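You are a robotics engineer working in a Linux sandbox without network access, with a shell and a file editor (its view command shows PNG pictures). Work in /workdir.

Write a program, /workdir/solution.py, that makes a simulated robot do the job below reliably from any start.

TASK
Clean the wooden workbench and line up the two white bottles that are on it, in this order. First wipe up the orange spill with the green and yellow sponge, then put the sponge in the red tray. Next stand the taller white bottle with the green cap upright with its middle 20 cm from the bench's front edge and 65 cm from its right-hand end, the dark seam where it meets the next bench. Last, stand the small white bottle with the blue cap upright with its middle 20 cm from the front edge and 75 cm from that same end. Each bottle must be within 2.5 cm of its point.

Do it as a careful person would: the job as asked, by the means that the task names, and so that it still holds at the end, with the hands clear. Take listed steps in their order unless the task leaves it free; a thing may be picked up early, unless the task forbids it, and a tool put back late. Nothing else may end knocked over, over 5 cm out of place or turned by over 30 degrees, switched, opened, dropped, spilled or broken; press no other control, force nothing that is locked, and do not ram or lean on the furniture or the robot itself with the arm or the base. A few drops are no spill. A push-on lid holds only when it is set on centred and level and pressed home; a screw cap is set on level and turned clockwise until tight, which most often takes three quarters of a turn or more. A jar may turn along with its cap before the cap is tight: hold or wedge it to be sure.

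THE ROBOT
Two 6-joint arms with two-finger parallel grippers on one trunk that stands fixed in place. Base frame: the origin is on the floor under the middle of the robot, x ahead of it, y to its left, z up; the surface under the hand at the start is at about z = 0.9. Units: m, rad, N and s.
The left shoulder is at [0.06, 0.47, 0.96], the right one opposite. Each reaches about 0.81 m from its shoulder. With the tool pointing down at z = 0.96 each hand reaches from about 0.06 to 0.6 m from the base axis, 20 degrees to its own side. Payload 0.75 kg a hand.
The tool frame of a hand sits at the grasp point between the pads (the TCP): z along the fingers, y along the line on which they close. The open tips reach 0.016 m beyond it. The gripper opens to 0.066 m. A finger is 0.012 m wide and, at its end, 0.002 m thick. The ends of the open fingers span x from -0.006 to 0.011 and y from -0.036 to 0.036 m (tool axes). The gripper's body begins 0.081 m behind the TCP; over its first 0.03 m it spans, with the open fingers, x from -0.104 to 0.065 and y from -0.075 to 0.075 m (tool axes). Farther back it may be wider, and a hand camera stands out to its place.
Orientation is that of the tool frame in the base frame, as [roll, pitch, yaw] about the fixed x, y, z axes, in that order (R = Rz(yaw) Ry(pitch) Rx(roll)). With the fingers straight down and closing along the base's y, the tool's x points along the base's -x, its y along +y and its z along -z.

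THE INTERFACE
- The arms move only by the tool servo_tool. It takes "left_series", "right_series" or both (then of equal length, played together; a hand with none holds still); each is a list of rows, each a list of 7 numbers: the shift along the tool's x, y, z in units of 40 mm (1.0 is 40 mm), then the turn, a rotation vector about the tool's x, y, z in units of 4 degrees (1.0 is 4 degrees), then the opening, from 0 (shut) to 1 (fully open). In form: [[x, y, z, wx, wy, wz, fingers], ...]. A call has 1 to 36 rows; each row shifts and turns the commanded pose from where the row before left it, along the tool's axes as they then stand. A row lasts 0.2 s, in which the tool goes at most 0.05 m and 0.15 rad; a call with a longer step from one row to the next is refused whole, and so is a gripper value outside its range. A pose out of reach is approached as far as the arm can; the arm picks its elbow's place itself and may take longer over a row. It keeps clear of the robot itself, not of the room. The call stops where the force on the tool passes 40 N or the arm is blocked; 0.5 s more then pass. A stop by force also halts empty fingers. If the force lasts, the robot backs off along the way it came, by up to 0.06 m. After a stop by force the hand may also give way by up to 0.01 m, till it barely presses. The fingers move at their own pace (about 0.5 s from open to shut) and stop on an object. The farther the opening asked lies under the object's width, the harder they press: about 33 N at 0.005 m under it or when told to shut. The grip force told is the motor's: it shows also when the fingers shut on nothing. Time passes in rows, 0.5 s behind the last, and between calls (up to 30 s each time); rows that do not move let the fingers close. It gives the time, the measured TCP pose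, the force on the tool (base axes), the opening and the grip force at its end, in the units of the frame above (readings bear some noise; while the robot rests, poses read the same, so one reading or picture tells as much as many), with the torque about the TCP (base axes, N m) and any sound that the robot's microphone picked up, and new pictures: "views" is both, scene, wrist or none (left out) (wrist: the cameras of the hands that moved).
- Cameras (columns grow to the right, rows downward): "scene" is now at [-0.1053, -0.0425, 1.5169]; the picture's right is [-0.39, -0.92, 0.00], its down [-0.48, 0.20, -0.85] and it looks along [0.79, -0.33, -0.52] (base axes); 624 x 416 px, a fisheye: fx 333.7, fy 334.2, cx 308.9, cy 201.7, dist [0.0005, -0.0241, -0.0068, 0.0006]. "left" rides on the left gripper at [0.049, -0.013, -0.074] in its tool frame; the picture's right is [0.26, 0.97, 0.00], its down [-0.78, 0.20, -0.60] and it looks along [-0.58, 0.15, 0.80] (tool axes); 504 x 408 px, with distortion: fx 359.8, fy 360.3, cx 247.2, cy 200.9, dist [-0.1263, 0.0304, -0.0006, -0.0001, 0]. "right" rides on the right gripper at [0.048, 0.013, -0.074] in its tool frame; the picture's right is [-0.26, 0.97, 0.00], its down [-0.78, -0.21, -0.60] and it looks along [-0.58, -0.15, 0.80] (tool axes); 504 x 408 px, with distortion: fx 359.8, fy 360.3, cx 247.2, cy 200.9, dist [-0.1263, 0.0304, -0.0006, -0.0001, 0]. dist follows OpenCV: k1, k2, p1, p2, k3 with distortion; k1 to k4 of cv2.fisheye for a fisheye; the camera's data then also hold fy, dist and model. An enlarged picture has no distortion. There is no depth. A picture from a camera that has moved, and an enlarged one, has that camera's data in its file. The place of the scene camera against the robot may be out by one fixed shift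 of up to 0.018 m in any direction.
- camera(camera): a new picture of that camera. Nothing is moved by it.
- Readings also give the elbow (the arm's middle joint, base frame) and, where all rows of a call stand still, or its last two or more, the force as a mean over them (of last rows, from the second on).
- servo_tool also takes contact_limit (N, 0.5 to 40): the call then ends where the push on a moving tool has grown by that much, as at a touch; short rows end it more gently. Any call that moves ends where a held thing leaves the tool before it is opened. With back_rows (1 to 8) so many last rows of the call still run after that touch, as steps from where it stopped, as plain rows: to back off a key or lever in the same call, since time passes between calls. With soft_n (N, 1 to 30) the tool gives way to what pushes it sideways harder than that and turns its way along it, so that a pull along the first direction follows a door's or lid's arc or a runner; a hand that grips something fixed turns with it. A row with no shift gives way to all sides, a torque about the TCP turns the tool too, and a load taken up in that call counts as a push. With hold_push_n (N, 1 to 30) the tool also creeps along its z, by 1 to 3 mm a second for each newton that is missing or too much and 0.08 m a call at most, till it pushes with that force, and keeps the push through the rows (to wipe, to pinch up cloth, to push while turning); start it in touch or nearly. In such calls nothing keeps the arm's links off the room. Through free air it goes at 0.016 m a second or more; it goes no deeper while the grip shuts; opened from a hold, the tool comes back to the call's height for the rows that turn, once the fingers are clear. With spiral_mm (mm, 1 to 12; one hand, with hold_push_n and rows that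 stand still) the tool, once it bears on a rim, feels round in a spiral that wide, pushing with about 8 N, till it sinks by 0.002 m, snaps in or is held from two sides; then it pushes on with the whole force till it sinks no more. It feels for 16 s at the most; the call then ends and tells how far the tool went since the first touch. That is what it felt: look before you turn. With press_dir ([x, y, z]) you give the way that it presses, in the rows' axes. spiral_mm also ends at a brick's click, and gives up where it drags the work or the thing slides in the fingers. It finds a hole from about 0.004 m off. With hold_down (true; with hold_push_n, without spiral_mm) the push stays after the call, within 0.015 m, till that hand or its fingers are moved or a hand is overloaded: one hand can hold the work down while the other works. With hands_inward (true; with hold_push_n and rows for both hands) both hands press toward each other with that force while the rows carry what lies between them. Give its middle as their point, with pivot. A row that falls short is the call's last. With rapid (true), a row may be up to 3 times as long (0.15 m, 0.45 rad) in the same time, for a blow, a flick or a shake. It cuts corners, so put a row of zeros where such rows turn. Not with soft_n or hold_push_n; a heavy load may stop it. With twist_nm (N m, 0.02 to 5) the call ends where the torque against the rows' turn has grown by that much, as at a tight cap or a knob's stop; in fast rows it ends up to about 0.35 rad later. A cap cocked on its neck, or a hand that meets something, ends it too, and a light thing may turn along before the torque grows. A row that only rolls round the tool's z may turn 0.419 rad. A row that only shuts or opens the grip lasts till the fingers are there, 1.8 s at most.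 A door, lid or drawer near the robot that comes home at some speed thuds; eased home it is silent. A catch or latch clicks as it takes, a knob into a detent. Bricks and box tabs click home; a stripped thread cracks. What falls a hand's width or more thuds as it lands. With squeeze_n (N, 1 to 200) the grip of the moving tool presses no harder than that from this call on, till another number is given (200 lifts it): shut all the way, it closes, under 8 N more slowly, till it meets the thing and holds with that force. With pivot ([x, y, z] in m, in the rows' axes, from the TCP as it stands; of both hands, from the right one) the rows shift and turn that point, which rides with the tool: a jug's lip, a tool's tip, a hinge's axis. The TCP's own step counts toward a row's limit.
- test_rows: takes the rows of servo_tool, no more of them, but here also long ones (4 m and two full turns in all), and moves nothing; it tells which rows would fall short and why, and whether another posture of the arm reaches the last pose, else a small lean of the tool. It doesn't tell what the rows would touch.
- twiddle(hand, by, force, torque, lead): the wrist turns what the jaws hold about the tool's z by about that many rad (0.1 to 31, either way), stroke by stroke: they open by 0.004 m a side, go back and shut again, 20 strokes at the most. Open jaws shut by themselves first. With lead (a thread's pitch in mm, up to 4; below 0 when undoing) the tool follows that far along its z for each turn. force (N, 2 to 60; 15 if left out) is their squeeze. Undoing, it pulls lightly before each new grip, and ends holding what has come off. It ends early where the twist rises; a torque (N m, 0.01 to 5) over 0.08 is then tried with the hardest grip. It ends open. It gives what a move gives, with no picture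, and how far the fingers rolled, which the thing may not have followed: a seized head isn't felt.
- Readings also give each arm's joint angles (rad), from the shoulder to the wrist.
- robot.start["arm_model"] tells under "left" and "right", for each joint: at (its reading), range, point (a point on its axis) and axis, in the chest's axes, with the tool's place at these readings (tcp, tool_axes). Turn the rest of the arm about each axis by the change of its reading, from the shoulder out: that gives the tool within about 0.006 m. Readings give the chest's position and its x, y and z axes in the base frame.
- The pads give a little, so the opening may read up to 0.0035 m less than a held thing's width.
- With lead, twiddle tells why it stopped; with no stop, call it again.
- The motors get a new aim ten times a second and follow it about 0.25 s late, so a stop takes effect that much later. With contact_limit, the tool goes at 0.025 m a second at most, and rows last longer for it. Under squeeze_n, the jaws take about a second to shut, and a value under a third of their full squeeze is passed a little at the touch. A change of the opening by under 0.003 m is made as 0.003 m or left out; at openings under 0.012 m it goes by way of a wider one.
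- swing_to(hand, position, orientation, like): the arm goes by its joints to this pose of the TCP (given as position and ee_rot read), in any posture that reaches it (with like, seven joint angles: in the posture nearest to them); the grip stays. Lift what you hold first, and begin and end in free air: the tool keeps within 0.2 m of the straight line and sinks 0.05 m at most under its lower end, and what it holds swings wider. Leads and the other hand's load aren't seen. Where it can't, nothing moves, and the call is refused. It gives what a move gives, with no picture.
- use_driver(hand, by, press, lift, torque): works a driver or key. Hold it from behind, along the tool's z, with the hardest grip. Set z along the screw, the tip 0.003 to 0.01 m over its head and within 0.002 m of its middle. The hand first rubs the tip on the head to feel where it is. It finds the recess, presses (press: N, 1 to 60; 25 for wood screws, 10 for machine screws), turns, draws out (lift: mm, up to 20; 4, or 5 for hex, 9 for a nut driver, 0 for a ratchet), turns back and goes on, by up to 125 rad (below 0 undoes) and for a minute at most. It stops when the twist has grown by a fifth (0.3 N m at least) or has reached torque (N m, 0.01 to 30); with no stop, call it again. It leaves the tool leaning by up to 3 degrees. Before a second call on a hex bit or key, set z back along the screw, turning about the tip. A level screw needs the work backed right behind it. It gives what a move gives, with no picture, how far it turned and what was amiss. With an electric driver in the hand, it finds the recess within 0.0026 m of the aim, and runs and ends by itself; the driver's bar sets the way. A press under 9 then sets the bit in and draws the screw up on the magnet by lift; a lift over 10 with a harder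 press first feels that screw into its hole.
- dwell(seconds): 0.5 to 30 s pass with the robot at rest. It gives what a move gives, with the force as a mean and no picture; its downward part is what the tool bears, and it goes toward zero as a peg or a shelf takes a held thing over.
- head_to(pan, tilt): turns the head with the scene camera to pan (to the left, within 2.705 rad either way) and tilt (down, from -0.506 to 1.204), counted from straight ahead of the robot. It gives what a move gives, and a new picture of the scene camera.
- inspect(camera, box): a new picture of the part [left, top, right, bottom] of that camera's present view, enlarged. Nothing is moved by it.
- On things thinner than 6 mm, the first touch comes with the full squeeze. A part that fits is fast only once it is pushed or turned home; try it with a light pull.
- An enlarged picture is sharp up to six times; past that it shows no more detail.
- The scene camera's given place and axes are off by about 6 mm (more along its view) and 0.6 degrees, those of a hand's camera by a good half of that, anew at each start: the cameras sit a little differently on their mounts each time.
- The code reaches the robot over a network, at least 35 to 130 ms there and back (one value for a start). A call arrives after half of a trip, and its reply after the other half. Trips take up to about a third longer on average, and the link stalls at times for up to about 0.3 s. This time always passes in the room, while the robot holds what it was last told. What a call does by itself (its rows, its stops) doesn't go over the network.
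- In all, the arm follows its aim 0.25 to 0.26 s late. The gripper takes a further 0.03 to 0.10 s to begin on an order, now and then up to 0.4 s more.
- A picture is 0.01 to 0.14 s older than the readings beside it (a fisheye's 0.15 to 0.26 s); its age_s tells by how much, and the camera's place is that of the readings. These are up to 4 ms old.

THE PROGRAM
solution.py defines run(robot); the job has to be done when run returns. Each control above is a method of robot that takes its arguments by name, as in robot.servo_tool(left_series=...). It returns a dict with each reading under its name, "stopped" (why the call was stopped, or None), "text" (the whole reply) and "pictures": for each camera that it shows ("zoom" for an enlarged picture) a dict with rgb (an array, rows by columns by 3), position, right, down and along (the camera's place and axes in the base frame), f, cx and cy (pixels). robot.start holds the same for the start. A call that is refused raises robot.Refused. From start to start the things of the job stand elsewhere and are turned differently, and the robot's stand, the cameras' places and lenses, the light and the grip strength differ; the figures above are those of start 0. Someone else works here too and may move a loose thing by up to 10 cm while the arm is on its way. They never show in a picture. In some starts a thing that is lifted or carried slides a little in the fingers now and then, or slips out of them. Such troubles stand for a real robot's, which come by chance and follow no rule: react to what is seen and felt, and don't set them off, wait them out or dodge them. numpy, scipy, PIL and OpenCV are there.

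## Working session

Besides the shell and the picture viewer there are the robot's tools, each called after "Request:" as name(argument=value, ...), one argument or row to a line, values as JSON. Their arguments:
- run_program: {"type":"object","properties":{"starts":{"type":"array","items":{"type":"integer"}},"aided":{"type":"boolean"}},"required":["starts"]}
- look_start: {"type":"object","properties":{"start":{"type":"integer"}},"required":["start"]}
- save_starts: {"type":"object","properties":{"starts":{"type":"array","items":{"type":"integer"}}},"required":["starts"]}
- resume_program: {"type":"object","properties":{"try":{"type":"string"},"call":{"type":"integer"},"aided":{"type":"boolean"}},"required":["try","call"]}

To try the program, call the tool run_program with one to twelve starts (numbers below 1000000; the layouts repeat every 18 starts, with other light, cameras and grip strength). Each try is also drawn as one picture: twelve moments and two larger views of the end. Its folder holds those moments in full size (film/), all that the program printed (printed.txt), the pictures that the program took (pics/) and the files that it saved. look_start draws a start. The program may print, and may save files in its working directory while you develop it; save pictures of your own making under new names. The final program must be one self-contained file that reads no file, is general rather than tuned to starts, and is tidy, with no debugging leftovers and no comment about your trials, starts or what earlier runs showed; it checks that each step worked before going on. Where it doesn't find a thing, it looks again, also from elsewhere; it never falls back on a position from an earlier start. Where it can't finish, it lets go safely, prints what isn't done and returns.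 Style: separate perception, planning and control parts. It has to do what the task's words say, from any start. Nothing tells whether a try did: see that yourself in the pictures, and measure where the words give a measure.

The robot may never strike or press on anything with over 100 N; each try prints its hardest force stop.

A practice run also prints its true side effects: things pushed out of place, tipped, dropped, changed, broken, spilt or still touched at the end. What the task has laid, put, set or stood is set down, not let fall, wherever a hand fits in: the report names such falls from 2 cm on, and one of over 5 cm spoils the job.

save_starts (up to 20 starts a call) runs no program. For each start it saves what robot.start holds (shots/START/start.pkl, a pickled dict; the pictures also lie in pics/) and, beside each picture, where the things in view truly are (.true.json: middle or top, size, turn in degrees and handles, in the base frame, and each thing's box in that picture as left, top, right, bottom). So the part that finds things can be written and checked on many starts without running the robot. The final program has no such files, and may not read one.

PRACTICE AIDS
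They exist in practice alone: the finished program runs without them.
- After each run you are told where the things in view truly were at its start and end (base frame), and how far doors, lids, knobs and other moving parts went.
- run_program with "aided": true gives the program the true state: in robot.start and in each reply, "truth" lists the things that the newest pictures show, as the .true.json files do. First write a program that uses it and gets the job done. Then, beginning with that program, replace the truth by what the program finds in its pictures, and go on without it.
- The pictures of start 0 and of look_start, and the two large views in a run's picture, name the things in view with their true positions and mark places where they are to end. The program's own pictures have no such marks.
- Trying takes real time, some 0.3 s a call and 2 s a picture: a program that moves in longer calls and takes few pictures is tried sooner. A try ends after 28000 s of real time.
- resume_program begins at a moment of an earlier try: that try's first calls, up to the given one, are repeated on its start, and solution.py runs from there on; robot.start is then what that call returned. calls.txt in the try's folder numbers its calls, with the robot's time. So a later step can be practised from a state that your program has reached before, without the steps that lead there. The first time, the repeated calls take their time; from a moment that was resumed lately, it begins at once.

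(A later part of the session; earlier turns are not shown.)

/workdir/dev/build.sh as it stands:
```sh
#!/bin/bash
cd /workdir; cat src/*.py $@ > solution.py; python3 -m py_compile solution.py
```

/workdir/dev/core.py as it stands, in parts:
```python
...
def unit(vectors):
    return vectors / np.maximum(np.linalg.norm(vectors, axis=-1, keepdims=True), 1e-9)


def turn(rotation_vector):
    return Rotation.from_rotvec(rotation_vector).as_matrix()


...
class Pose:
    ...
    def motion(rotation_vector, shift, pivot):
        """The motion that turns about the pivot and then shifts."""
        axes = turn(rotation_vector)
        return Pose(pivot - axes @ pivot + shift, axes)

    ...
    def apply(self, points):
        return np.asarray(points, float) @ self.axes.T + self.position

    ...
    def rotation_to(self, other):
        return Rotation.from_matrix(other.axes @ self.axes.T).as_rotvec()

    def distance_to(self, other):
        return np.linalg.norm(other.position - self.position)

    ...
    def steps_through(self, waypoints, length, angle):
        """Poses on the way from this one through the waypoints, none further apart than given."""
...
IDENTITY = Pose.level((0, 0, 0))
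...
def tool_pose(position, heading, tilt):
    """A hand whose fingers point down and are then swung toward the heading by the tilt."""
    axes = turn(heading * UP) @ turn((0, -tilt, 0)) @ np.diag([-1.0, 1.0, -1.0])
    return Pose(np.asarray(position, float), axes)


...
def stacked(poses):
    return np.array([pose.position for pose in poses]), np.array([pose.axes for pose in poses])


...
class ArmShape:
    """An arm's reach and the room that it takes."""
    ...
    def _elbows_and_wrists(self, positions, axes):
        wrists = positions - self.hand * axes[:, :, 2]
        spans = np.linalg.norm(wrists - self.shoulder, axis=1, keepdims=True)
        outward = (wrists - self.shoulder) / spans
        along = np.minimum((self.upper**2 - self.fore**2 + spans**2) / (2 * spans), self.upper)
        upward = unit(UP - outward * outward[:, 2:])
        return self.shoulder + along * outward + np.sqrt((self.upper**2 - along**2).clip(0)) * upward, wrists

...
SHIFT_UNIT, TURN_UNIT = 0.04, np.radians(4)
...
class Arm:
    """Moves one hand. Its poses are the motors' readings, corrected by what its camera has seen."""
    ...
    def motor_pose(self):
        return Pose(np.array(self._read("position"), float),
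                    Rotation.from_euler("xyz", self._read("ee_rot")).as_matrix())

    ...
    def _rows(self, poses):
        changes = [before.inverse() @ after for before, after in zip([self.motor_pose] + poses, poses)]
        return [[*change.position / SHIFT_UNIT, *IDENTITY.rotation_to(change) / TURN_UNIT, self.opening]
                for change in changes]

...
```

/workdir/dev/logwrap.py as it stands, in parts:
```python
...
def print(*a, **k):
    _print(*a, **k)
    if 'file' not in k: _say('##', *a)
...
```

```bash
cd /workdir; cat dev/load.py; python3 - <<'E'
import pickle
s=pickle.load(open('shots/1/start.pkl','rb'))
for k,v in s.items():
    if k not in('pictures','text','truth'): print(k,v)
E
```

```text
import glob,sys,pickle,json,time
sys.path.insert(0,'/workdir/dev')
src=''.join(open(f).read() for f in sorted(glob.glob('/workdir/src/*.py')))
open('/workdir/dev/core.py','w').write(src)
from core import *
import core
np.set_printoptions(precision=4,suppress=True,linewidth=170)
def draw(v,im,solid,col=(0,0,255),s=1):
    for p in v.project(v.outline(solid)[0]):
        if np.abs(p).max()<3000: cv2.circle(im,(int((p[0]+.5)*s),int((p[1]+.5)*s)),0,col,-1)
def truthd(T): return {t['name']:t for t in T}
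def pic(path):
    path=path.rsplit('.',1)[0] if path.endswith(('.png','.json')) else path
    d=json.load(open(path+'.json')); d['rgb']=cv2.imread(path+'.png')[...,::-1].copy(); return d
NAMES={'tall bottle':'tyre sealant bottle','small bottle':'thread lock bottle','sponge':'sponge','red tray':'red tray'}
stopped None
time_s 0.0
left_position [0.2967, 0.1943, 1.0972]
left_ee_rot [3.133, -0.005, 3.14]
left_force [-0.1, -0.1, -0.9]
left_moment [0.01, 0.01, 0.02]
left_finger_gap 0.066
left_grip_force 0.2
left_joint angles [0.862, 0.028, 0.0, 1.414, 0.0, 1.71, 0.86]
left_elbow [0.1038, 0.418, 1.2579]
right_position [0.2797, -0.0774, 1.0957]
right_ee_rot [-3.129, -0.003, -3.142]
right_force [-1.1, -0.7, -0.7]
right_moment [-0.02, -0.03, -0.02]
right_finger_gap 0.066
right_grip_force 0.3
right_joint angles [1.061, 0.361, 0.0, 0.953, -0.002, 1.84, 1.059]
right_elbow [0.139, -0.329, 1.2189]
chest position [-0.0001, -0.0002, 0.9601]
chest axes [[1.0, 0.0, 0.0], [0.0, 1.0, 0.0], [0.0, 0.0, 1.0]]
head pan, tilt [-0.257, 1.178]
arm_model {'left': {'at': [0.86184, 0.02775, 0.0, 1.41424, -0.00017, 1.70972, 0.85975], 'range': [[-3.05433, 3.05433], [-1.81514, 1.22173], [0.0, 0.0], [0.03491, 3.10669], [-3.05433, 3.05433], [-1.8326, 2.19911], [-3.05433, 3.05433]], 'point': [[0.06, 0.47, -0.048], [0.06, 0.47, 0.0], [0.06, 0.47, 0.0], [0.1042, 0.4185, 0.2982], [0.2333, 0.2679, 0.3239], [0.2979, 0.1926, 0.3367], [0.2972, 0.1935, 0.232]], 'axis': [[0.0, 0.0, -1.0], [0.7591, 0.651, 0.0], [0.0, 0.0, 0.0], [0.7591, 0.651, 0.0], [-0.6456, 0.7528, -0.1283], [0.7591, 0.651, 0.0002], [0.0065, -0.0079, 0.9999]], 'slides': [False, False, False, False, False, False, False], 'tcp': [0.2966, 0.1942, 0.137], 'tool_axes': [[-1.0, 0.0013, 0.0057], [0.0013, 1.0, 0.0079], [-0.0057, 0.0079, -1.0]]}, 'right':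 {'at': [1.06151, 0.36216, 0.0, 0.95295, -0.0014, 1.8387, 1.05994], 'range': [[-3.05433, 3.05433], [-1.81514, 1.22173], [0.0, 0.0], [0.03491, 3.10669], [-3.05433, 3.05433], [-1.8326, 2.19911], [-3.05433, 3.05433]], 'point': [[0.06, -0.47, -0.0481], [0.06, -0.47, 0.0], [0.06, -0.47, 0.0], [0.139, -0.3286, 0.2594], [0.2333, -0.1597, 0.31], [0.2805, -0.0752, 0.3353], [0.28, -0.0764, 0.2306]], 'axis': [[0.0, 0.0, 1.0], [-0.8731, 0.4876, 0.0], [0.0, 0.0, 0.0], [-0.8731, 0.4876, 0.0], [0.4718, 0.8447, 0.2529], [-0.8729, 0.4879, -0.0014], [-0.0048, -0.0115, -0.9999]], 'slides': [False, False, False, False, False, False, False], 'tcp': [0.2796, -0.0775, 0.1356], 'tool_axes': [[-1.0, -0.0003, 0.004], [-0.0004, 0.9999, -0.0115], [-0.004, -0.0115, -0.9999]]}}
```

```bash
cd /workdir; cat > dev/exp9.py <<'E'


def run(robot):
    import pickle
    rng=np.random.default_rng(1)
    arms=[Arm(robot,s) for s in ('left','right')]
    rec=[]; start={k:v for k,v in robot.start.items() if k not in('pictures','truth')}
    def play(rl,rr):
        r=robot.servo_tool(left_series=[[float(x) for x in a] for a in rl],right_series=[[float(x) for x in a] for a in rr])
        for a in arms: a.reading=r
        rec.append((np.array(rl),np.array(rr),{k:v for k,v in r.items() if k not in('pictures','truth','text')}))
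    def goto(tl,tr):
        for _ in range(2):
            rows=[a._rows(a.motor_pose.steps_through([t],0.02,0.1)) for a,t in zip(arms,(tl,tr))]
            n=max(map(len,rows)); play(*[r+[[0]*6+[1]]*(n-len(r)) for r in rows])
    goto(tool_pose((0.33,0.36,1.13),-0.3,0.4),tool_pose((0.33,-0.3,1.13),0.3,0.4))
    for tl,tr in ((tool_pose((0.36,0.33,1.11),-0.5,0.45),tool_pose((0.35,-0.03,1.11),0.7,0.45)),(tool_pose((0.36,0.03,1.11),-0.7,0.7),tool_pose((0.4,-0.36,1.11),0.,0.7))):
        goto(tl,tr)
        for k in range(5):
            d=np.zeros(7); d[6]=1
            if k<3: d[:3]=unit(rng.normal(size=3))*0.006/SHIFT_UNIT
            else: d[3:6]=unit(rng.normal(size=3))*0.03/TURN_UNIT
            for sg,n in ((1,4),(-1,7),(1,3)):
                e=d*np.array([sg]*6+[1])
                for _ in range(n): play([e],[e])
    pickle.dump((start,rec),open('id.pkl','wb'))
E
dev/build.sh dev/exp9.py
```

```text
(no output)
```

Request:
run_program(
  starts=[1,4,10],
  aided=true,
)

```text
start 1: the program ran to its end; ended at 126 s after 146 calls; force stops 0; side effects: sponge was laid on the spill, not wiped over it; picture: runs/028_start1/film.png
truly, at the start (base frame, m): sponge middle [0.261, 0.021, 0.916]; red tray middle [0.45, -0.18, 0.922], turned 90.0 degrees; tyre sealant bottle middle [0.428, 0.266, 0.965], turned -68.0 degrees; tyre bench top top [0.368, 0.12, 0.9], turned -90.0 degrees; thread lock bottle middle [0.323, 0.281, 0.945], turned -138.0 degrees; tube patch middle [0.3, -0.22, 0.901], turned 90.0 degrees; tube patch middle [0.32, -0.26, 0.901], turned 90.0 degrees; tube patch middle [0.3, -0.3, 0.901], turned 90.0 degrees; air hose middle [0.637, 0.143, 0.912]; rubber mallet middle [0.545, 0.42, 0.929], turned 90.0 degrees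; half-filled inner tube middle [0.4, -0.48, 0.915], turned 130.0 degrees
truly, at the end (base frame, m): sponge middle [0.261, 0.021, 0.916]; red tray middle [0.45, -0.18, 0.922], turned 90.0 degrees; tyre sealant bottle middle [0.428, 0.266, 0.965], turned -68.0 degrees; tyre bench top top [0.368, 0.12, 0.9], turned -90.0 degrees; thread lock bottle middle [0.323, 0.281, 0.945], turned -138.0 degrees; half-filled inner tube middle [0.4, -0.48, 0.915], turned 130.0 degrees; tube patch middle [0.3, -0.3, 0.901], turned 90.0 degrees; tube patch middle [0.32, -0.26, 0.901], turned 90.0 degrees; tube patch middle [0.3, -0.22, 0.901], turned 90.0 degrees; patch press start button middle [0.593, -0.5, 0.93], slid to -0.0 (shut 0.0, open 0.003); patch press power switch middle [0.58, -0.555, 0.924], turned to -0.0 degrees (shut 0.0, open 50.0); air hose middle [0.637, 0.143, 0.912]; air chuck middle [0.71, 0.015, 0.957], turned -90.0 degrees; half-filled inner tube middle [0.36, -0.75, 0.915], turned 130.0 degrees; tyre inflator vent button middle [0.78, 0.095, 0.991], slid to -0.0 (shut 0.0, open 0.003)
truly, parts that move: patch press start button slides from 0 (shut) to 3 (open) mm: -0 at the start, -0 to -0 on the way, -0 at the end; patch press power switch turns from 0 (shut) to 50 (open) degrees: -0 at the start, -0 to -0 on the way, -0 at the end; tyre inflator pressure dial turns from 0 (shut) to 120 (open) degrees: -0 at the start, -0 to -0 on the way, -0 at the end; tyre inflator vent button slides from 0 (shut) to 3 (open) mm: -0 at the start, -0 to -0 on the way, -0 at the end; bead breaker lever turns from 0 (shut) to 70 (open) degrees: -0 at the start, -0 to -0 on the way, -0 at the end; tyre inflator fill button slides from 0 (shut) to 3 (open) mm: -0 at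 the start, -0 to -0 on the way, -0 at the end

start 4: the program ran to its end; ended at 135 s after 146 calls; force stops 0; side effects: sponge was laid on the spill, not wiped over it; picture: runs/028_start4/film.png
truly, at the start (base frame, m): sponge middle [0.324, -0.212, 0.916]; red tray middle [0.468, -0.333, 0.922], turned 180.0 degrees; tyre sealant bottle middle [0.426, 0.131, 0.965], turned -106.0 degrees; tyre bench top top [0.368, 0.02, 0.9], turned -90.0 degrees; thread lock bottle middle [0.365, 0.122, 0.945], turned -98.0 degrees; tube patch middle [0.3, -0.32, 0.901], turned 90.0 degrees; tube patch middle [0.32, -0.36, 0.901], turned 90.0 degrees; tube patch middle [0.3, -0.4, 0.901], turned 90.0 degrees; air hose middle [0.637, 0.043, 0.912]; half-filled inner tube middle [0.4, -0.58, 0.915], turned 130.0 degrees; air chuck middle [0.71, -0.085, 0.957], turned -90.0 degrees
truly, at the end (base frame, m): sponge middle [0.324, -0.212, 0.916]; red tray middle [0.468, -0.333, 0.922], turned 180.0 degrees; tyre sealant bottle middle [0.426, 0.131, 0.965], turned -106.0 degrees; tyre bench top top [0.368, 0.02, 0.9], turned -90.0 degrees; thread lock bottle middle [0.365, 0.122, 0.945], turned -98.0 degrees; tube patch middle [0.32, -0.36, 0.901], turned 90.0 degrees; tube patch middle [0.3, -0.32, 0.901], turned 90.0 degrees; tube patch middle [0.3, -0.4, 0.901], turned 90.0 degrees; half-filled inner tube middle [0.4, -0.58, 0.915], turned 130.0 degrees; air hose middle [0.637, 0.043, 0.912]; patch press start button middle [0.593, -0.6, 0.93], slid to -0.0 (shut 0.0, open 0.003); patch press power switch middle [0.58, -0.655, 0.924], turned to -0.0 degrees (shut 0.0, open 50.0); air chuck middle [0.71, -0.085, 0.957], turned -90.0 degrees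; bead breaker lever middle [0.798, -0.3, 1.225], turned to -0.0 degrees (shut 0.0, open 70.0); tyre inflator fill button middle [0.78, 0.045, 0.991], slid to -0.0 (shut 0.0, open 0.003); tyre inflator vent button middle [0.78, -0.005, 0.991], slid to -0.0 (shut 0.0, open 0.003)
truly, parts that move: compressor power switch turns from 0 (shut) to 50 (open) degrees: -0 at the start, -0 to -0 on the way, -0 at the end; patch press start button slides from 0 (shut) to 3 (open) mm: -0 at the start, -0 to -0 on the way, -0 at the end; compressor drain valve turns from 0 (shut) to 90 (open) degrees: -0 at the start, -0 to -0 on the way, -0 at the end; tyre inflator vent button slides from 0 (shut) to 3 (open) mm: -0 at the start, -0 to -0 on the way, -0 at the end; tyre inflator fill button slides from 0 (shut) to 3 (open) mm: -0 at the start, -0 to -0 on the way, -0 at the end; patch press power switch turns from 0 (shut) to 50 (open) degrees: -0 at the start, -0 to -0 on the way, -0 at the end; bead breaker lever turns from 0 (shut) to 70 (open) degrees: -0 at the start, -0 to -0 on the way, -0 at the end

start 10: the program ran to its end; ended at 136 s after 146 calls; force stops 0; side effects: sponge was laid on the spill, not wiped over it; picture: runs/028_start10/film.png
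truly, at the start (base frame, m): sponge middle [0.405, -0.148, 0.916]; red tray middle [0.447, -0.337, 0.922], turned 167.0 degrees; tyre sealant bottle middle [0.441, 0.126, 0.965], turned 99.0 degrees; tyre bench top top [0.368, 0.02, 0.9], turned -90.0 degrees; thread lock bottle middle [0.261, 0.155, 0.945], turned -34.0 degrees; tube patch middle [0.3, -0.32, 0.901], turned 90.0 degrees; tube patch middle [0.32, -0.36, 0.901], turned 90.0 degrees; tube patch middle [0.3, -0.4, 0.901], turned 90.0 degrees; air hose middle [0.637, 0.043, 0.912]; half-filled inner tube middle [0.4, -0.58, 0.915], turned 130.0 degrees; air chuck middle [0.71, -0.085, 0.957], turned -90.0 degrees
truly, at the end (base frame, m): sponge middle [0.405, -0.148, 0.916]; red tray middle [0.447, -0.337, 0.922], turned 167.0 degrees; tyre sealant bottle middle [0.441, 0.126, 0.965], turned 99.0 degrees; tyre bench top top [0.368, 0.02, 0.9], turned -90.0 degrees; thread lock bottle middle [0.261, 0.155, 0.945], turned -34.0 degrees; tube patch middle [0.32, -0.36, 0.901], turned 90.0 degrees; tube patch middle [0.3, -0.32, 0.901], turned 90.0 degrees; tube patch middle [0.3, -0.4, 0.901], turned 90.0 degrees; half-filled inner tube middle [0.4, -0.58, 0.915], turned 130.0 degrees; air hose middle [0.637, 0.043, 0.912]; patch press start button middle [0.593, -0.6, 0.93], slid to -0.0 (shut 0.0, open 0.003); patch press power switch middle [0.58, -0.655, 0.924], turned to -0.0 degrees (shut 0.0, open 50.0); air chuck middle [0.71, -0.085, 0.957], turned -90.0 degrees; bead breaker lever middle [0.798, -0.3, 1.225], turned to -0.0 degrees (shut 0.0, open 70.0); tyre inflator vent button middle [0.78, -0.005, 0.991], slid to -0.0 (shut 0.0, open 0.003)
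truly, parts that move: patch press start button slides from 0 (shut) to 3 (open) mm: -0 at the start, -0 to -0 on the way, -0 at the end; compressor drain valve turns from 0 (shut) to 90 (open) degrees: -0 at the start, -0 to -0 on the way, -0 at the end; tyre inflator vent button slides from 0 (shut) to 3 (open) mm: -0 at the start, -0 to -0 on the way, -0 at the end; tyre inflator fill button slides from 0 (shut) to 3 (open) mm: -0 at the start, -0 to -0 on the way, -0 at the end; patch press power switch turns from 0 (shut) to 50 (open) degrees: -0 at the start, -0 to -0 on the way, -0 at the end; bead breaker lever turns from 0 (shut) to 70 (open) degrees: -0 at the start, -0 to -0 on the way, -0 at the end
```

```bash
cd /workdir; cat > dev/id1.py <<'E'
from load import *
import matplotlib
E
cat > dev/idlib.py <<'E'
from load import *
J6=[0,1,3,4,5,6]
class Kin:
    def __init__(s,start,side):
        m=start['arm_model'][side]; s.c=np.array(start['chest position'])
        s.at=np.array(m['at'])[J6]; s.pt=np.array(m['point'])[J6]+s.c; s.ax=unit(np.array(m['axis'])[J6])
        s.tool=Pose(np.array(m['tcp'])+s.c,Rotation.from_matrix(np.array(m['tool_axes']).T).as_matrix())
    def fk(s,q):
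        T=IDENTITY; P=[];A=[]
        for j in range(6):
            P.append(T.apply(s.pt[j])); A.append(T.axes@s.ax[j])
            T=T@Pose.motion(s.ax[j]*(q[j]-s.at[j]),0,s.pt[j])
        T=T@s.tool; P=np.array(P);A=np.array(A)
        return T,np.vstack([np.cross(A,T.position-P).T,A.T])
    def ik(s,T,q):
        for _ in range(8):
            t,J=s.fk(q); q=q+np.linalg.solve(J,np.r_[T.position-t.position,t.rotation_to(T)])
        return q
def series(run,side):
    start,rec=pickle.load(open(f'/workdir/runs/{run}/id.pkl','rb')); K=Kin(start,side)
    pose=lambda r: Pose(np.array(r[side+'_position']),Rotation.from_euler('xyz',r[side+'_ee_rot']).as_matrix())
    cmd=pose(start); out=[]
    for rl,rr,r in rec:
        for row in (rl if side=='left' else rr): cmd=cmd@Pose(row[:3]*SHIFT_UNIT,turn(row[3:6]*TURN_UNIT))
        q=np.array(r[side+'_joint angles'])[J6]; T,J=K.fk(q)
        qm=K.ik(pose(r),q); qc=K.ik(cmd,q)
        tau=J.T@np.r_[r[side+'_force'],r[side+'_moment']]
        out.append(np.r_[qm,qc,tau,T.distance_to(pose(r))])
    return np.array(out)
E
cat > dev/id1.py <<'E'
from idlib import *
ims=[]
for run,side in (('028_start1','right'),('028_start4','right'),('028_start10','left')):
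    o=series(run,side); print(run,o[:,18].max())
    row=[]
    for j in range(6):
        im=np.full((420,260,3),255,np.uint8); e=o[:,6+j]-o[:,j]; t=o[:,12+j]
        sc=[8,8,8,1,1,1][j]
        cv2.line(im,(0,100),(260,100),(200,200,200));cv2.line(im,(0,310),(260,310),(200,200,200))
        for i in range(1,len(o)):
            f=lambda i,v,y0:(int(i*1.75),int(y0-v))
            cv2.line(im,f(i-1,e[i-1]*2000,100),f(i,e[i]*2000,100),(0,0,255))
            cv2.line(im,f(i-1,t[i-1]*100/sc,310),f(i,t[i]*100/sc,310),(255,0,0))
        row.append(im)
        print(j,np.round(np.percentile(e,[3,50,97])*1000,1),np.round(np.percentile(t,[3,50,97]),2),np.round(np.corrcoef(e,t)[0,1],2))
    ims.append(np.hstack(row))
cv2.imwrite('/workdir/dev/v.png',np.vstack(ims))
E
cd dev; python3 id1.py
```

```text
028_start1 0.001058430929947287
0 [-4.1  6.4 21.4] [-1.48  0.01  1.46] -0.26
1 [-25.5   1.   19.8] [-3.04  0.38  3.71] 0.6
2 [-24.6  -6.3   6.6] [-7.24 -1.27  7.46] -0.91
3 [-32.1 -11.3   4.4] [-0.58  0.01  0.71] 0.11
4 [-5.2  5.4 14.6] [-5.56 -0.81  5.22] 0.39
5 [-5.8  5.7 21.4] [-0.05 -0.    0.07] 0.35
028_start4 0.0013370129920140595
0 [-5.8  1.9 11.9] [-1.35  0.03  1.4 ] -0.32
1 [-33.8  -3.1  15.6] [-2.82 -0.01  3.6 ] 0.51
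2 [-16.5  -0.7  14.5] [-6.85 -0.82  7.12] -0.88
3 [-16.   -2.3  10.1] [-0.55  0.04  0.65] 0.06
4 [-11.1   1.6  11.6] [-5.2  -0.42  4.93] 0.34
5 [-7.2  2.7 14.7] [-0.07 -0.    0.06] 0.34
028_start10 0.0010537397635348154
0 [-3.2  5.9 18.7] [-1.31  0.01  1.35] -0.22
1 [-28.5   1.   16.3] [-2.2   0.24  3.6 ] 0.35
2 [-17.2  -5.2  11.1] [-6.23  0.35  6.64] -0.93
3 [-21.5 -10.1   2.6] [-0.4   0.    0.47] 0.33
4 [-11.   -2.    6.8] [-4.17  0.25  4.17] 0.42
5 [-5.   6.4 17.9] [-0.04  0.    0.04] -0.04
```

View /workdir/dev/v.png

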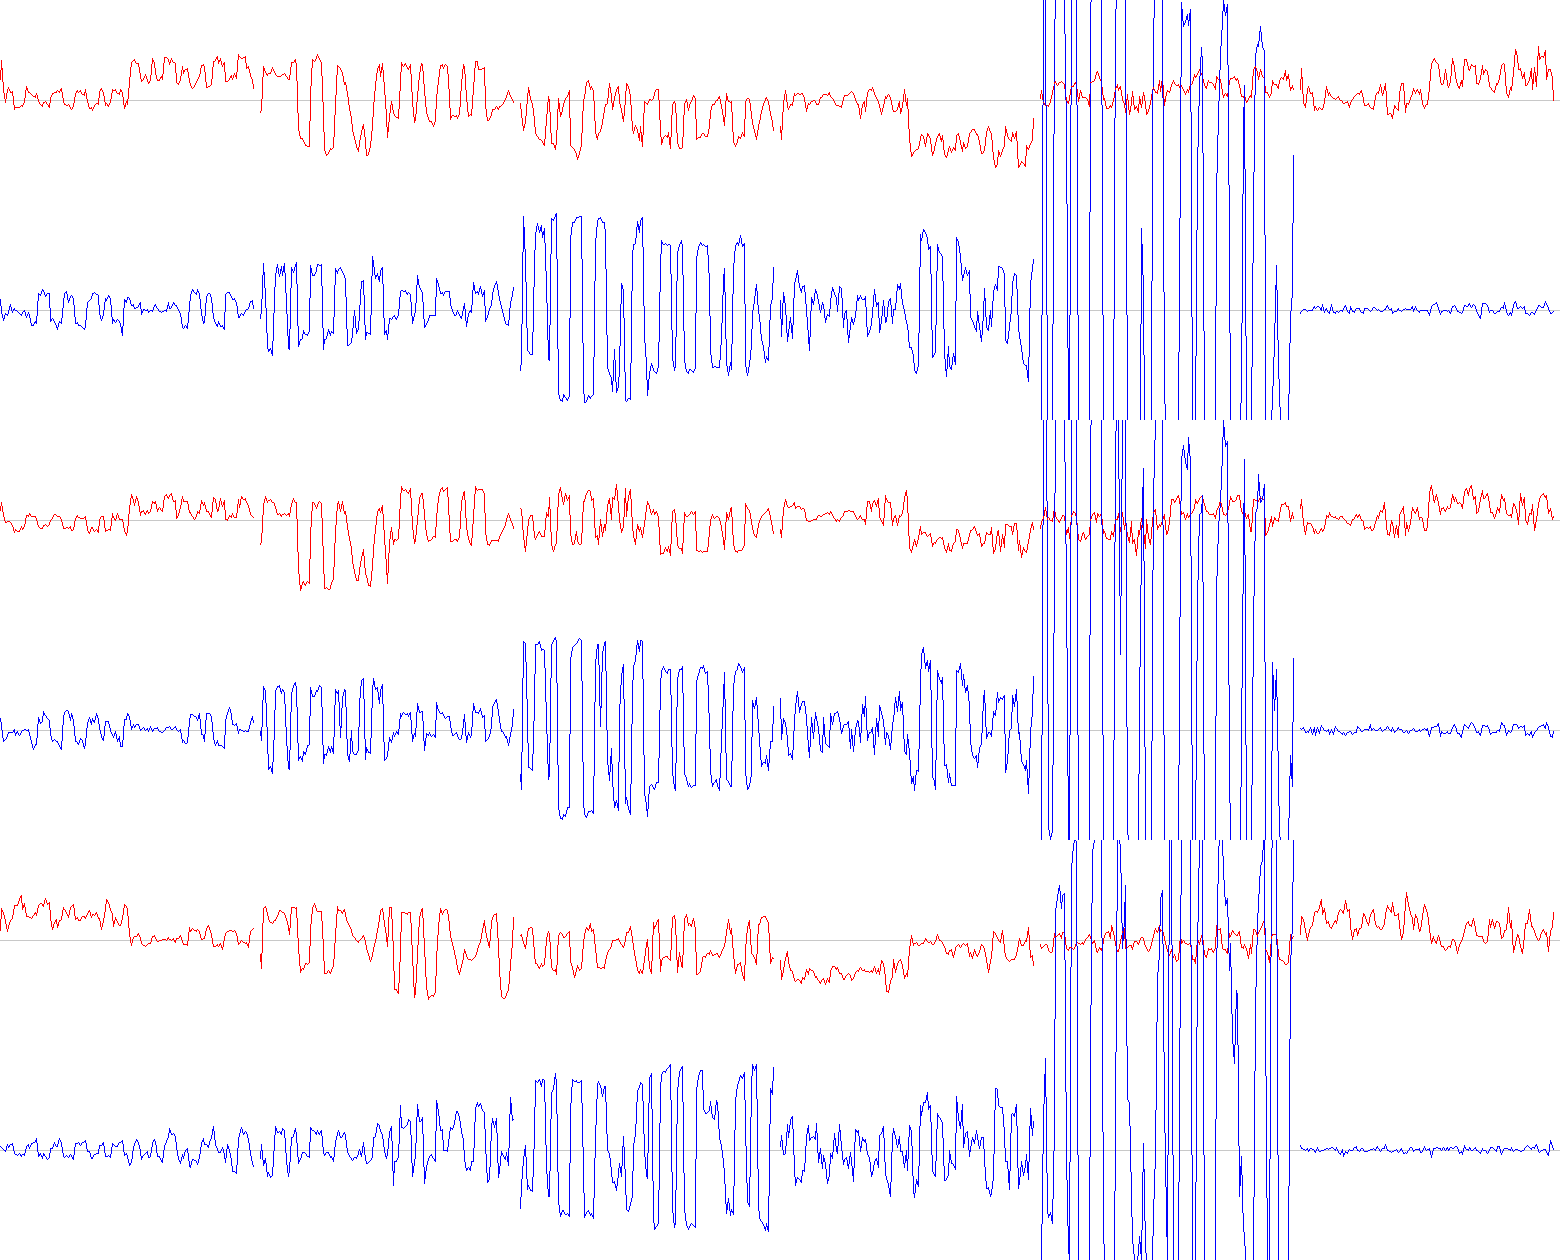

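```bash
cd /workdir/dev; cat > id2.py <<'E'
from idlib import *
o=series('028_start1','right')
for i in list(range(4,50)):
    f=lambda v:' '.join('%4.0f'%x for x in v*1000)
    print('%3d dcmd'%i,f(o[i,6:12]-o[i-1,6:12]),'| dq',f(o[i,:6]-o[i-1,:6]),'| lead',f(o[i,6:12]-o[i,:6]))
E
python3 id2.py
```

```text
  4 dcmd   12    1    9   -5   -7   13 | dq    6    2   -3    2   -7    4 | lead    5   12    1   -3   -3    5
  5 dcmd   12    1    8   -5   -7   13 | dq   10    0    2   -3   -7   12 | lead    6   13    6   -5   -3    7
  6 dcmd   12    1    7   -5   -7   13 | dq   14    1   13   -8   -9   16 | lead    4   13    1   -2   -1    3
  7 dcmd   11    2    7   -5   -7   13 | dq   11   -1   10   -5  -11   13 | lead    4   16   -2   -3    4    4
  8 dcmd  -11   -2   -7    5    7  -13 | dq   -3    0    1   -1    2   -4 | lead   -5   14  -10    3    8   -5
  9 dcmd  -12   -1   -7    5    7  -13 | dq  -12   -0   -1    6    6  -15 | lead   -4   13  -17    2    9   -3
 10 dcmd  -12   -1   -8    5    7  -13 | dq  -12    0   -6    4    9  -11 | lead   -4   12  -18    3    7   -5
 11 dcmd  -12   -1   -9    5    7  -13 | dq  -11   -1   -7    6    6  -15 | lead   -4   12  -20    3    9   -4
 12 dcmd  -12   -0   -9    5    8  -13 | dq  -13   -1   -9    5    8  -12 | lead   -3   12  -20    3    9   -5
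 13 dcmd  -12    0  -10    5    8  -13 | dq  -12   -1   -9    5    8  -13 | lead   -3   13  -21    3    9   -5
 14 dcmd  -12    0  -10    5    8  -13 | dq  -13   -0   -8    8    9  -17 | lead   -1   13  -23    1    8   -1
 15 dcmd   12   -0   10   -5   -8   13 | dq    4    1   -3    1   -0    5 | lead    7   12  -10   -6   -0    7
 16 dcmd   12   -0   10   -5   -8   13 | dq   15    1   -2   -9   -6   18 | lead    4   10    2   -2   -2    2
 17 dcmd   12    0    9   -5   -8   13 | dq   12    0   12   -4  -10   11 | lead    4   10   -1   -2    1    4
 18 dcmd    3   26  -43   -1   17    1 | dq    4   18  -22   -3   10    3 | lead    3   19  -22   -1    7    2
 19 dcmd    3   28  -45   -1   18    0 | dq    4   28  -45   -1   18    1 | lead    2   19  -22   -0    7    1
 20 dcmd    3   29  -48   -1   20   -0 | dq    3   28  -45   -0   18    0 | lead    1   20  -25   -1    9    0
 21 dcmd    3   31  -52   -1   22   -1 | dq    1   34  -56    0   22   -1 | lead    3   17  -20   -2    8    1
 22 dcmd   -3  -31   52    1  -22    1 | dq    0    1   31    1  -13   -1 | lead   -0  -14    1   -2   -1    2
 23 dcmd   -3  -29   48    1  -20    0 | dq   -1  -24   57   -3  -25    2 | lead   -2  -19   -8    1    5   -0
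 24 dcmd   -3  -28   45    1  -18   -0 | dq   -2  -28   42    0  -15    0 | lead   -3  -19   -5    2    1   -1
 25 dcmd   -3  -26   43    1  -17   -1 | dq   -5  -25   40   -0  -17    1 | lead   -1  -20   -2    3    1   -2
 26 dcmd   -3  -25   41    1  -16   -1 | dq   -4  -23   38    1  -15   -1 | lead   -1  -23    1    3    1   -1
 27 dcmd   -3  -25   39    1  -15   -1 | dq   -2  -24   38    1  -14   -2 | lead   -2  -23    2    2    0   -1
 28 dcmd   -3  -24   37    1  -14   -1 | dq   -2  -24   34   -0  -10    2 | lead   -4  -23    5    4   -3   -4
 29 dcmd    3   24  -37   -1   14    1 | dq   -1   -2  -10    1    2   -1 | lead    1    2  -23    2    9   -1
 30 dcmd    3   25  -39   -1   15    1 | dq    1    7  -38    0   14   -0 | lead    3   20  -24    1    9    0
 31 dcmd    3   25  -41   -1   16    1 | dq    3   27  -40    0   15   -0 | lead    4   19  -25   -1   10    2
 32 dcmd    5   24  -34   -2   11    3 | dq    5   22  -32    0    8    2 | lead    4   21  -27   -3   13    3
 33 dcmd    5   25  -36   -2   12    3 | dq    4   23  -33   -1   11    2 | lead    5   23  -30   -3   14    3
 34 dcmd    5   26  -38   -2   13    3 | dq    6   28  -42   -1   17    3 | lead    4   21  -27   -3   11    3
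 35 dcmd    5   27  -41   -2   15    2 | dq    3   29  -45   -1   17    0 | lead    6   19  -22   -4    9    5
 36 dcmd   -5  -27   41    2  -15   -2 | dq    1   -1   18   -3   -6    3 | lead   -0   -7    0    0    0    0
 37 dcmd   -5  -26   38    2  -13   -3 | dq   -3   -8   38   -0  -14   -0 | lead   -2  -25    1    2    1   -3
 38 dcmd   -5  -25   36    2  -12   -3 | dq   -4  -22   28    1   -7   -3 | lead   -3  -28    9    2   -4   -3
 39 dcmd   -5  -24   34    2  -11   -3 | dq   -6  -25   33    1  -11   -4 | lead   -2  -27   10    3   -4   -2
 40 dcmd   -5  -23   33    2  -10   -4 | dq   -4  -26   37    1  -12   -2 | lead   -4  -24    5    4   -3   -4
 41 dcmd   -5  -22   31    2  -10   -4 | dq   -4  -22   30    1   -9   -3 | lead   -5  -25    7    4   -4   -4
 42 dcmd   -5  -22   30    2   -9   -4 | dq   -7  -23   32    3  -12   -4 | lead   -3  -24    5    3   -0   -5
 43 dcmd    5   22  -30   -2    9    4 | dq   -1    0  -10    1    4   -2 | lead    3   -2  -16    0    5    2
 44 dcmd    5   22  -31   -2   10    4 | dq    4    3  -28    1    7    1 | lead    5   17  -20   -2    8    4
 45 dcmd    5   23  -33   -2   10    4 | dq    6   24  -36   -2   14    4 | lead    4   17  -17   -2    5    3
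 46 dcmd    6    6   -9  -15   10   34 | dq    4    7  -10   -8    8   30 | lead    5   16  -16   -9    7    8
 47 dcmd    6    6  -10  -15   11   34 | dq    8    8  -14  -22   18   39 | lead    3   13  -11   -2    0    2
 48 dcmd    5    6  -10  -15   12   33 | dq    6   12  -17  -16   14   30 | lead    2    8   -5   -1   -2    6
 49 dcmd    5    7  -11  -14   13   33 | dq    3    6  -13   -9   17   30 | lead    5    9   -2   -6   -6    8
```

```bash
cd /workdir/dev; cat > id3.py <<'E'
from idlib import *
for run in ('028_start1','028_start4','028_start10'):
  start,rec=pickle.load(open(f'/workdir/runs/{run}/id.pkl','rb'))
  for side in ('left','right'):
    o=series(run,side); K=Kin(start,side); sh=ArmShape(start,side)
    for blk in (range(6,74),range(78,146)):
        b=np.array(blk); dq=o[b,:6]-o[b-1,:6]; e=o[b,6:12]-o[b,:6]
        w=[]
        for j in range(6):
            p,m=e[dq[:,j]>0.005,j],e[dq[:,j]<-0.005,j]
            w.append(np.median(p)-np.median(m) if len(p)>1 and len(m)>1 else np.nan)
        T=K.fk(o[b,:6].mean(0))[0]; el,wr=sh._elbows_and_wrists(*stacked([T]))
        hz=lambda a,b:np.linalg.norm((a-b)[:2])
        print(run,side,'w',np.round(np.array(w)*1000),'reach sh-wr %.2f el-wr %.2f sh-tcp %.2f'%(hz(wr[0],sh.shoulder),hz(wr[0],el[0]),hz(T.position,sh.shoulder)))
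E
python3 id3.py
```

```text
028_start1 left w [ 7. 27. 15.  5.  8.  8.] reach sh-wr 0.25 el-wr 0.30 sh-tcp 0.33
028_start1 left w [ 7. 39. 18.  5.  9.  6.] reach sh-wr 0.42 el-wr 0.30 sh-tcp 0.54
028_start1 right w [ 6. 42. 21.  6.  9.  8.] reach sh-wr 0.45 el-wr 0.29 sh-tcp 0.53
028_start1 right w [ 9. 26. 18.  8.  8. 10.] reach sh-wr 0.24 el-wr 0.30 sh-tcp 0.36
028_start4 left w [ 7. 29. 18.  5.  8.  7.] reach sh-wr 0.25 el-wr 0.30 sh-tcp 0.33
028_start4 left w [ 6. 41. 19.  5.  9.  4.] reach sh-wr 0.42 el-wr 0.30 sh-tcp 0.54
028_start4 right w [ 6. 40. 18.  8.  8.  8.] reach sh-wr 0.45 el-wr 0.29 sh-tcp 0.53
028_start4 right w [ 7. 25. 18.  6.  8.  7.] reach sh-wr 0.23 el-wr 0.30 sh-tcp 0.36
028_start10 left w [ 6. 30. 18.  4.  7.  7.] reach sh-wr 0.25 el-wr 0.30 sh-tcp 0.33
028_start10 left w [ 7. 41. 21.  7.  9.  7.] reach sh-wr 0.42 el-wr 0.30 sh-tcp 0.54
028_start10 right w [ 5. 41. 19.  7.  7.  9.] reach sh-wr 0.45 el-wr 0.29 sh-tcp 0.53
028_start10 right w [ 9. 28. 19.  8.  8. 10.] reach sh-wr 0.23 el-wr 0.30 sh-tcp 0.35
```

```bash
cd /workdir; for s in 1 19 4; do echo == $s; cut -c1-44 runs/027_start$s/trials.txt | paste - - - ; grep -c Setback runs/027_start$s/log.txt; done; grep -h " rN" runs/027_start{10,15,28}/trials.txt | cut -c1-60; cat runs/027_start{10,15,28}/trials.txt | grep -o "f[0-9]*>[0-9]*" | sort | uniq -c
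```

```text
== 1
43 r tip0,0 r0 f12>11 18/2 B d21 0/0 up51 =1	95 r tip1,0 r1 f11>10 14/5 C d18 0/0 go59 dr	120 r tip16,16 rN C d25 17/16 go63 dr-1 drag
186 r tip14,0 r0 f11>10 14/4 A d20 0/0 up34 	233 r tip9,0 r1 f11>9 13/3 B d18 0/0 up47 =0	268 r tip1,0 r0 f11>12 16/2 C d22 0/0 go60 d
311 r tip7,0 r0 f10>9 13/4 B d21 0/0 up48 =1	348 r tip0,0 r0 f12>12 18/2 D d21 0/0 go56 d	388 r tip6,6 r-10 f11>7 10/14 A d22 14/18 up
452 r tip1,0 r0 f12>11 15/2 C d20 0/0 go63 d	485 r tip11,2 r4 f13>12 21/3 B d15 0/0 up49 	516 r tip10,2 r3 f11>10 18/5 D d15 0/0 go57 
555 r tip1,0 r0 f12>11 17/2 A d24 0/0 up32 =	600 r tip9,0 r0 f12>12 16/2 B d25 0/0 up47 =	635 r tip10,0 r0 f12>12 18/2 C d27 0/0 go64 
669 r tip9,0 r0 f12>11 15/2 B d9 0/0 up51 =0	703 r tip2,0 r0 f11>10 12/4 D d8 0/0 go62 dr	742 r tip19,16 rN f3>2 36/18 A d11 17/16 up4
803 r tip0,0 r-1 f12>12 19/2 C d26 0/0 go57 		
2
== 19
42 r tip0,0 r0 f12>11 18/2 B d23 0/0 up44 =0	77 r tip3,0 r7 f11>12 15/3 C d23 0/0 go63 dr	111 r tip5,0 r4 f11>11 18/3 B d21 0/0 up48 =
144 r tip5,0 r6 f11>10 18/4 D d23 0/0 go59 d	184 r tip0,0 r9 f11>11 13/4 A d23 0/0 up37 =	219 r tip1,0 r0 f12>11 17/3 B d25 0/0 up52 =
250 r tip15,17 rN f3>3 32/18 C d20 17/16 go6	315 r tip1,0 r-1 f12>11 17/4 D d25 0/0 go59 	354 r tip13,16 rN f3>3 37/17 A d23 17/16 up3
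416 r tip10,1 r1 f12>11 17/4 C d16 0/0 go56 	453 r tip11,17 rN f2>2 37/19 B d15 17/16 up5	520 r tip4,0 r0 f11>10 19/3 A d23 0/0 up33 =
562 r tip3,0 r0 f12>11 18/3 B d23 0/0 up49 =	597 r tip9,0 r-1 f11>11 14/1 C d27 0/0 go60 	631 r tip7,2 r4 f14>12 21/4 B d16 0/0 up52 =
667 r tip4,0 r0 f11>11 18/4 D d25 0/0 go62 d	705 r tip10,0 r-1 f13>11 19/2 A d24 0/0 up37	747 r tip0,0 r-1 f11>10 18/3 B d23 0/0 up49 
780 r tip9,0 r-1 f11>12 20/1 C d25 0/0 go58 		
2
== 4
41 r tip0,0 r0 f11>6 18/2 B d24 0/0 up55 =0/	72 r tip1,0 r0 f10>11 15/3 C d20 0/0 go60 dr	104 r tip1,0 r0 f10>10 14/4 B d17 0/0 up55 =
134 r tip1,0 r0 f11>11 15/3 D d21 0/0 go59 d	168 r tip1,0 r0 f11>10 15/3 A d21 0/0 up42 =	198 r tip3,0 r0 f11>10 15/3 B d23 0/0 up55 =
228 r tip4,0 r0 f12>11 16/2 C d21 0/0 go60 d	260 r tip0,0 r0 f11>11 16/3 B d18 0/0 up55 =	293 r tip1,0 r0 f11>11 14/3 D d22 0/0 go59 d
327 r tip2,0 r0 f11>10 14/3 A d21 0/0 up42 =	357 r tip1,0 r0 f11>10 17/3 B d24 0/0 up54 =	388 r tip2,0 r0 f10>10 15/3 C d17 0/0 go59 d
419 r tip2,0 r3 f11>11 14/4 B d18 0/0 up55 =	450 r tip0,0 r3 f12>10 14/3 D d20 0/0 go60 d	485 r tip1,0 r0 f11>11 17/3 A d25 0/0 up39 =
519 r tip1,0 r2 f10>10 15/3 B d20 0/0 up56 =	553 r tip1,8 r-16 f11>8 15/17 C d29 17/16 go	611 r tip1,0 r3 f11>10 13/3 D d21 0/0 go58 d
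644 r tip2,0 r3 f12>11 15/3 A d21 0/0 up40 =	675 r tip2,0 r0 f11>10 15/3 B d22 0/0 up53 =	708 r tip0,0 r0 f11>11 14/3 C d21 0/0 go56 d
741 r tip2,0 r3 f11>10 16/3 B d21 0/0 up54 =	772 r tip1,0 r0 f11>10 16/3 D d22 0/0 go60 d	806 r tip1,0 r0 f11>10 13/3 A d18 0/0 up40 =
1
      9 f11>10
     14 f11>11
      2 f11>12
      9 f12>10
     33 f12>11
      4 f12>12
      1 f13>11
```

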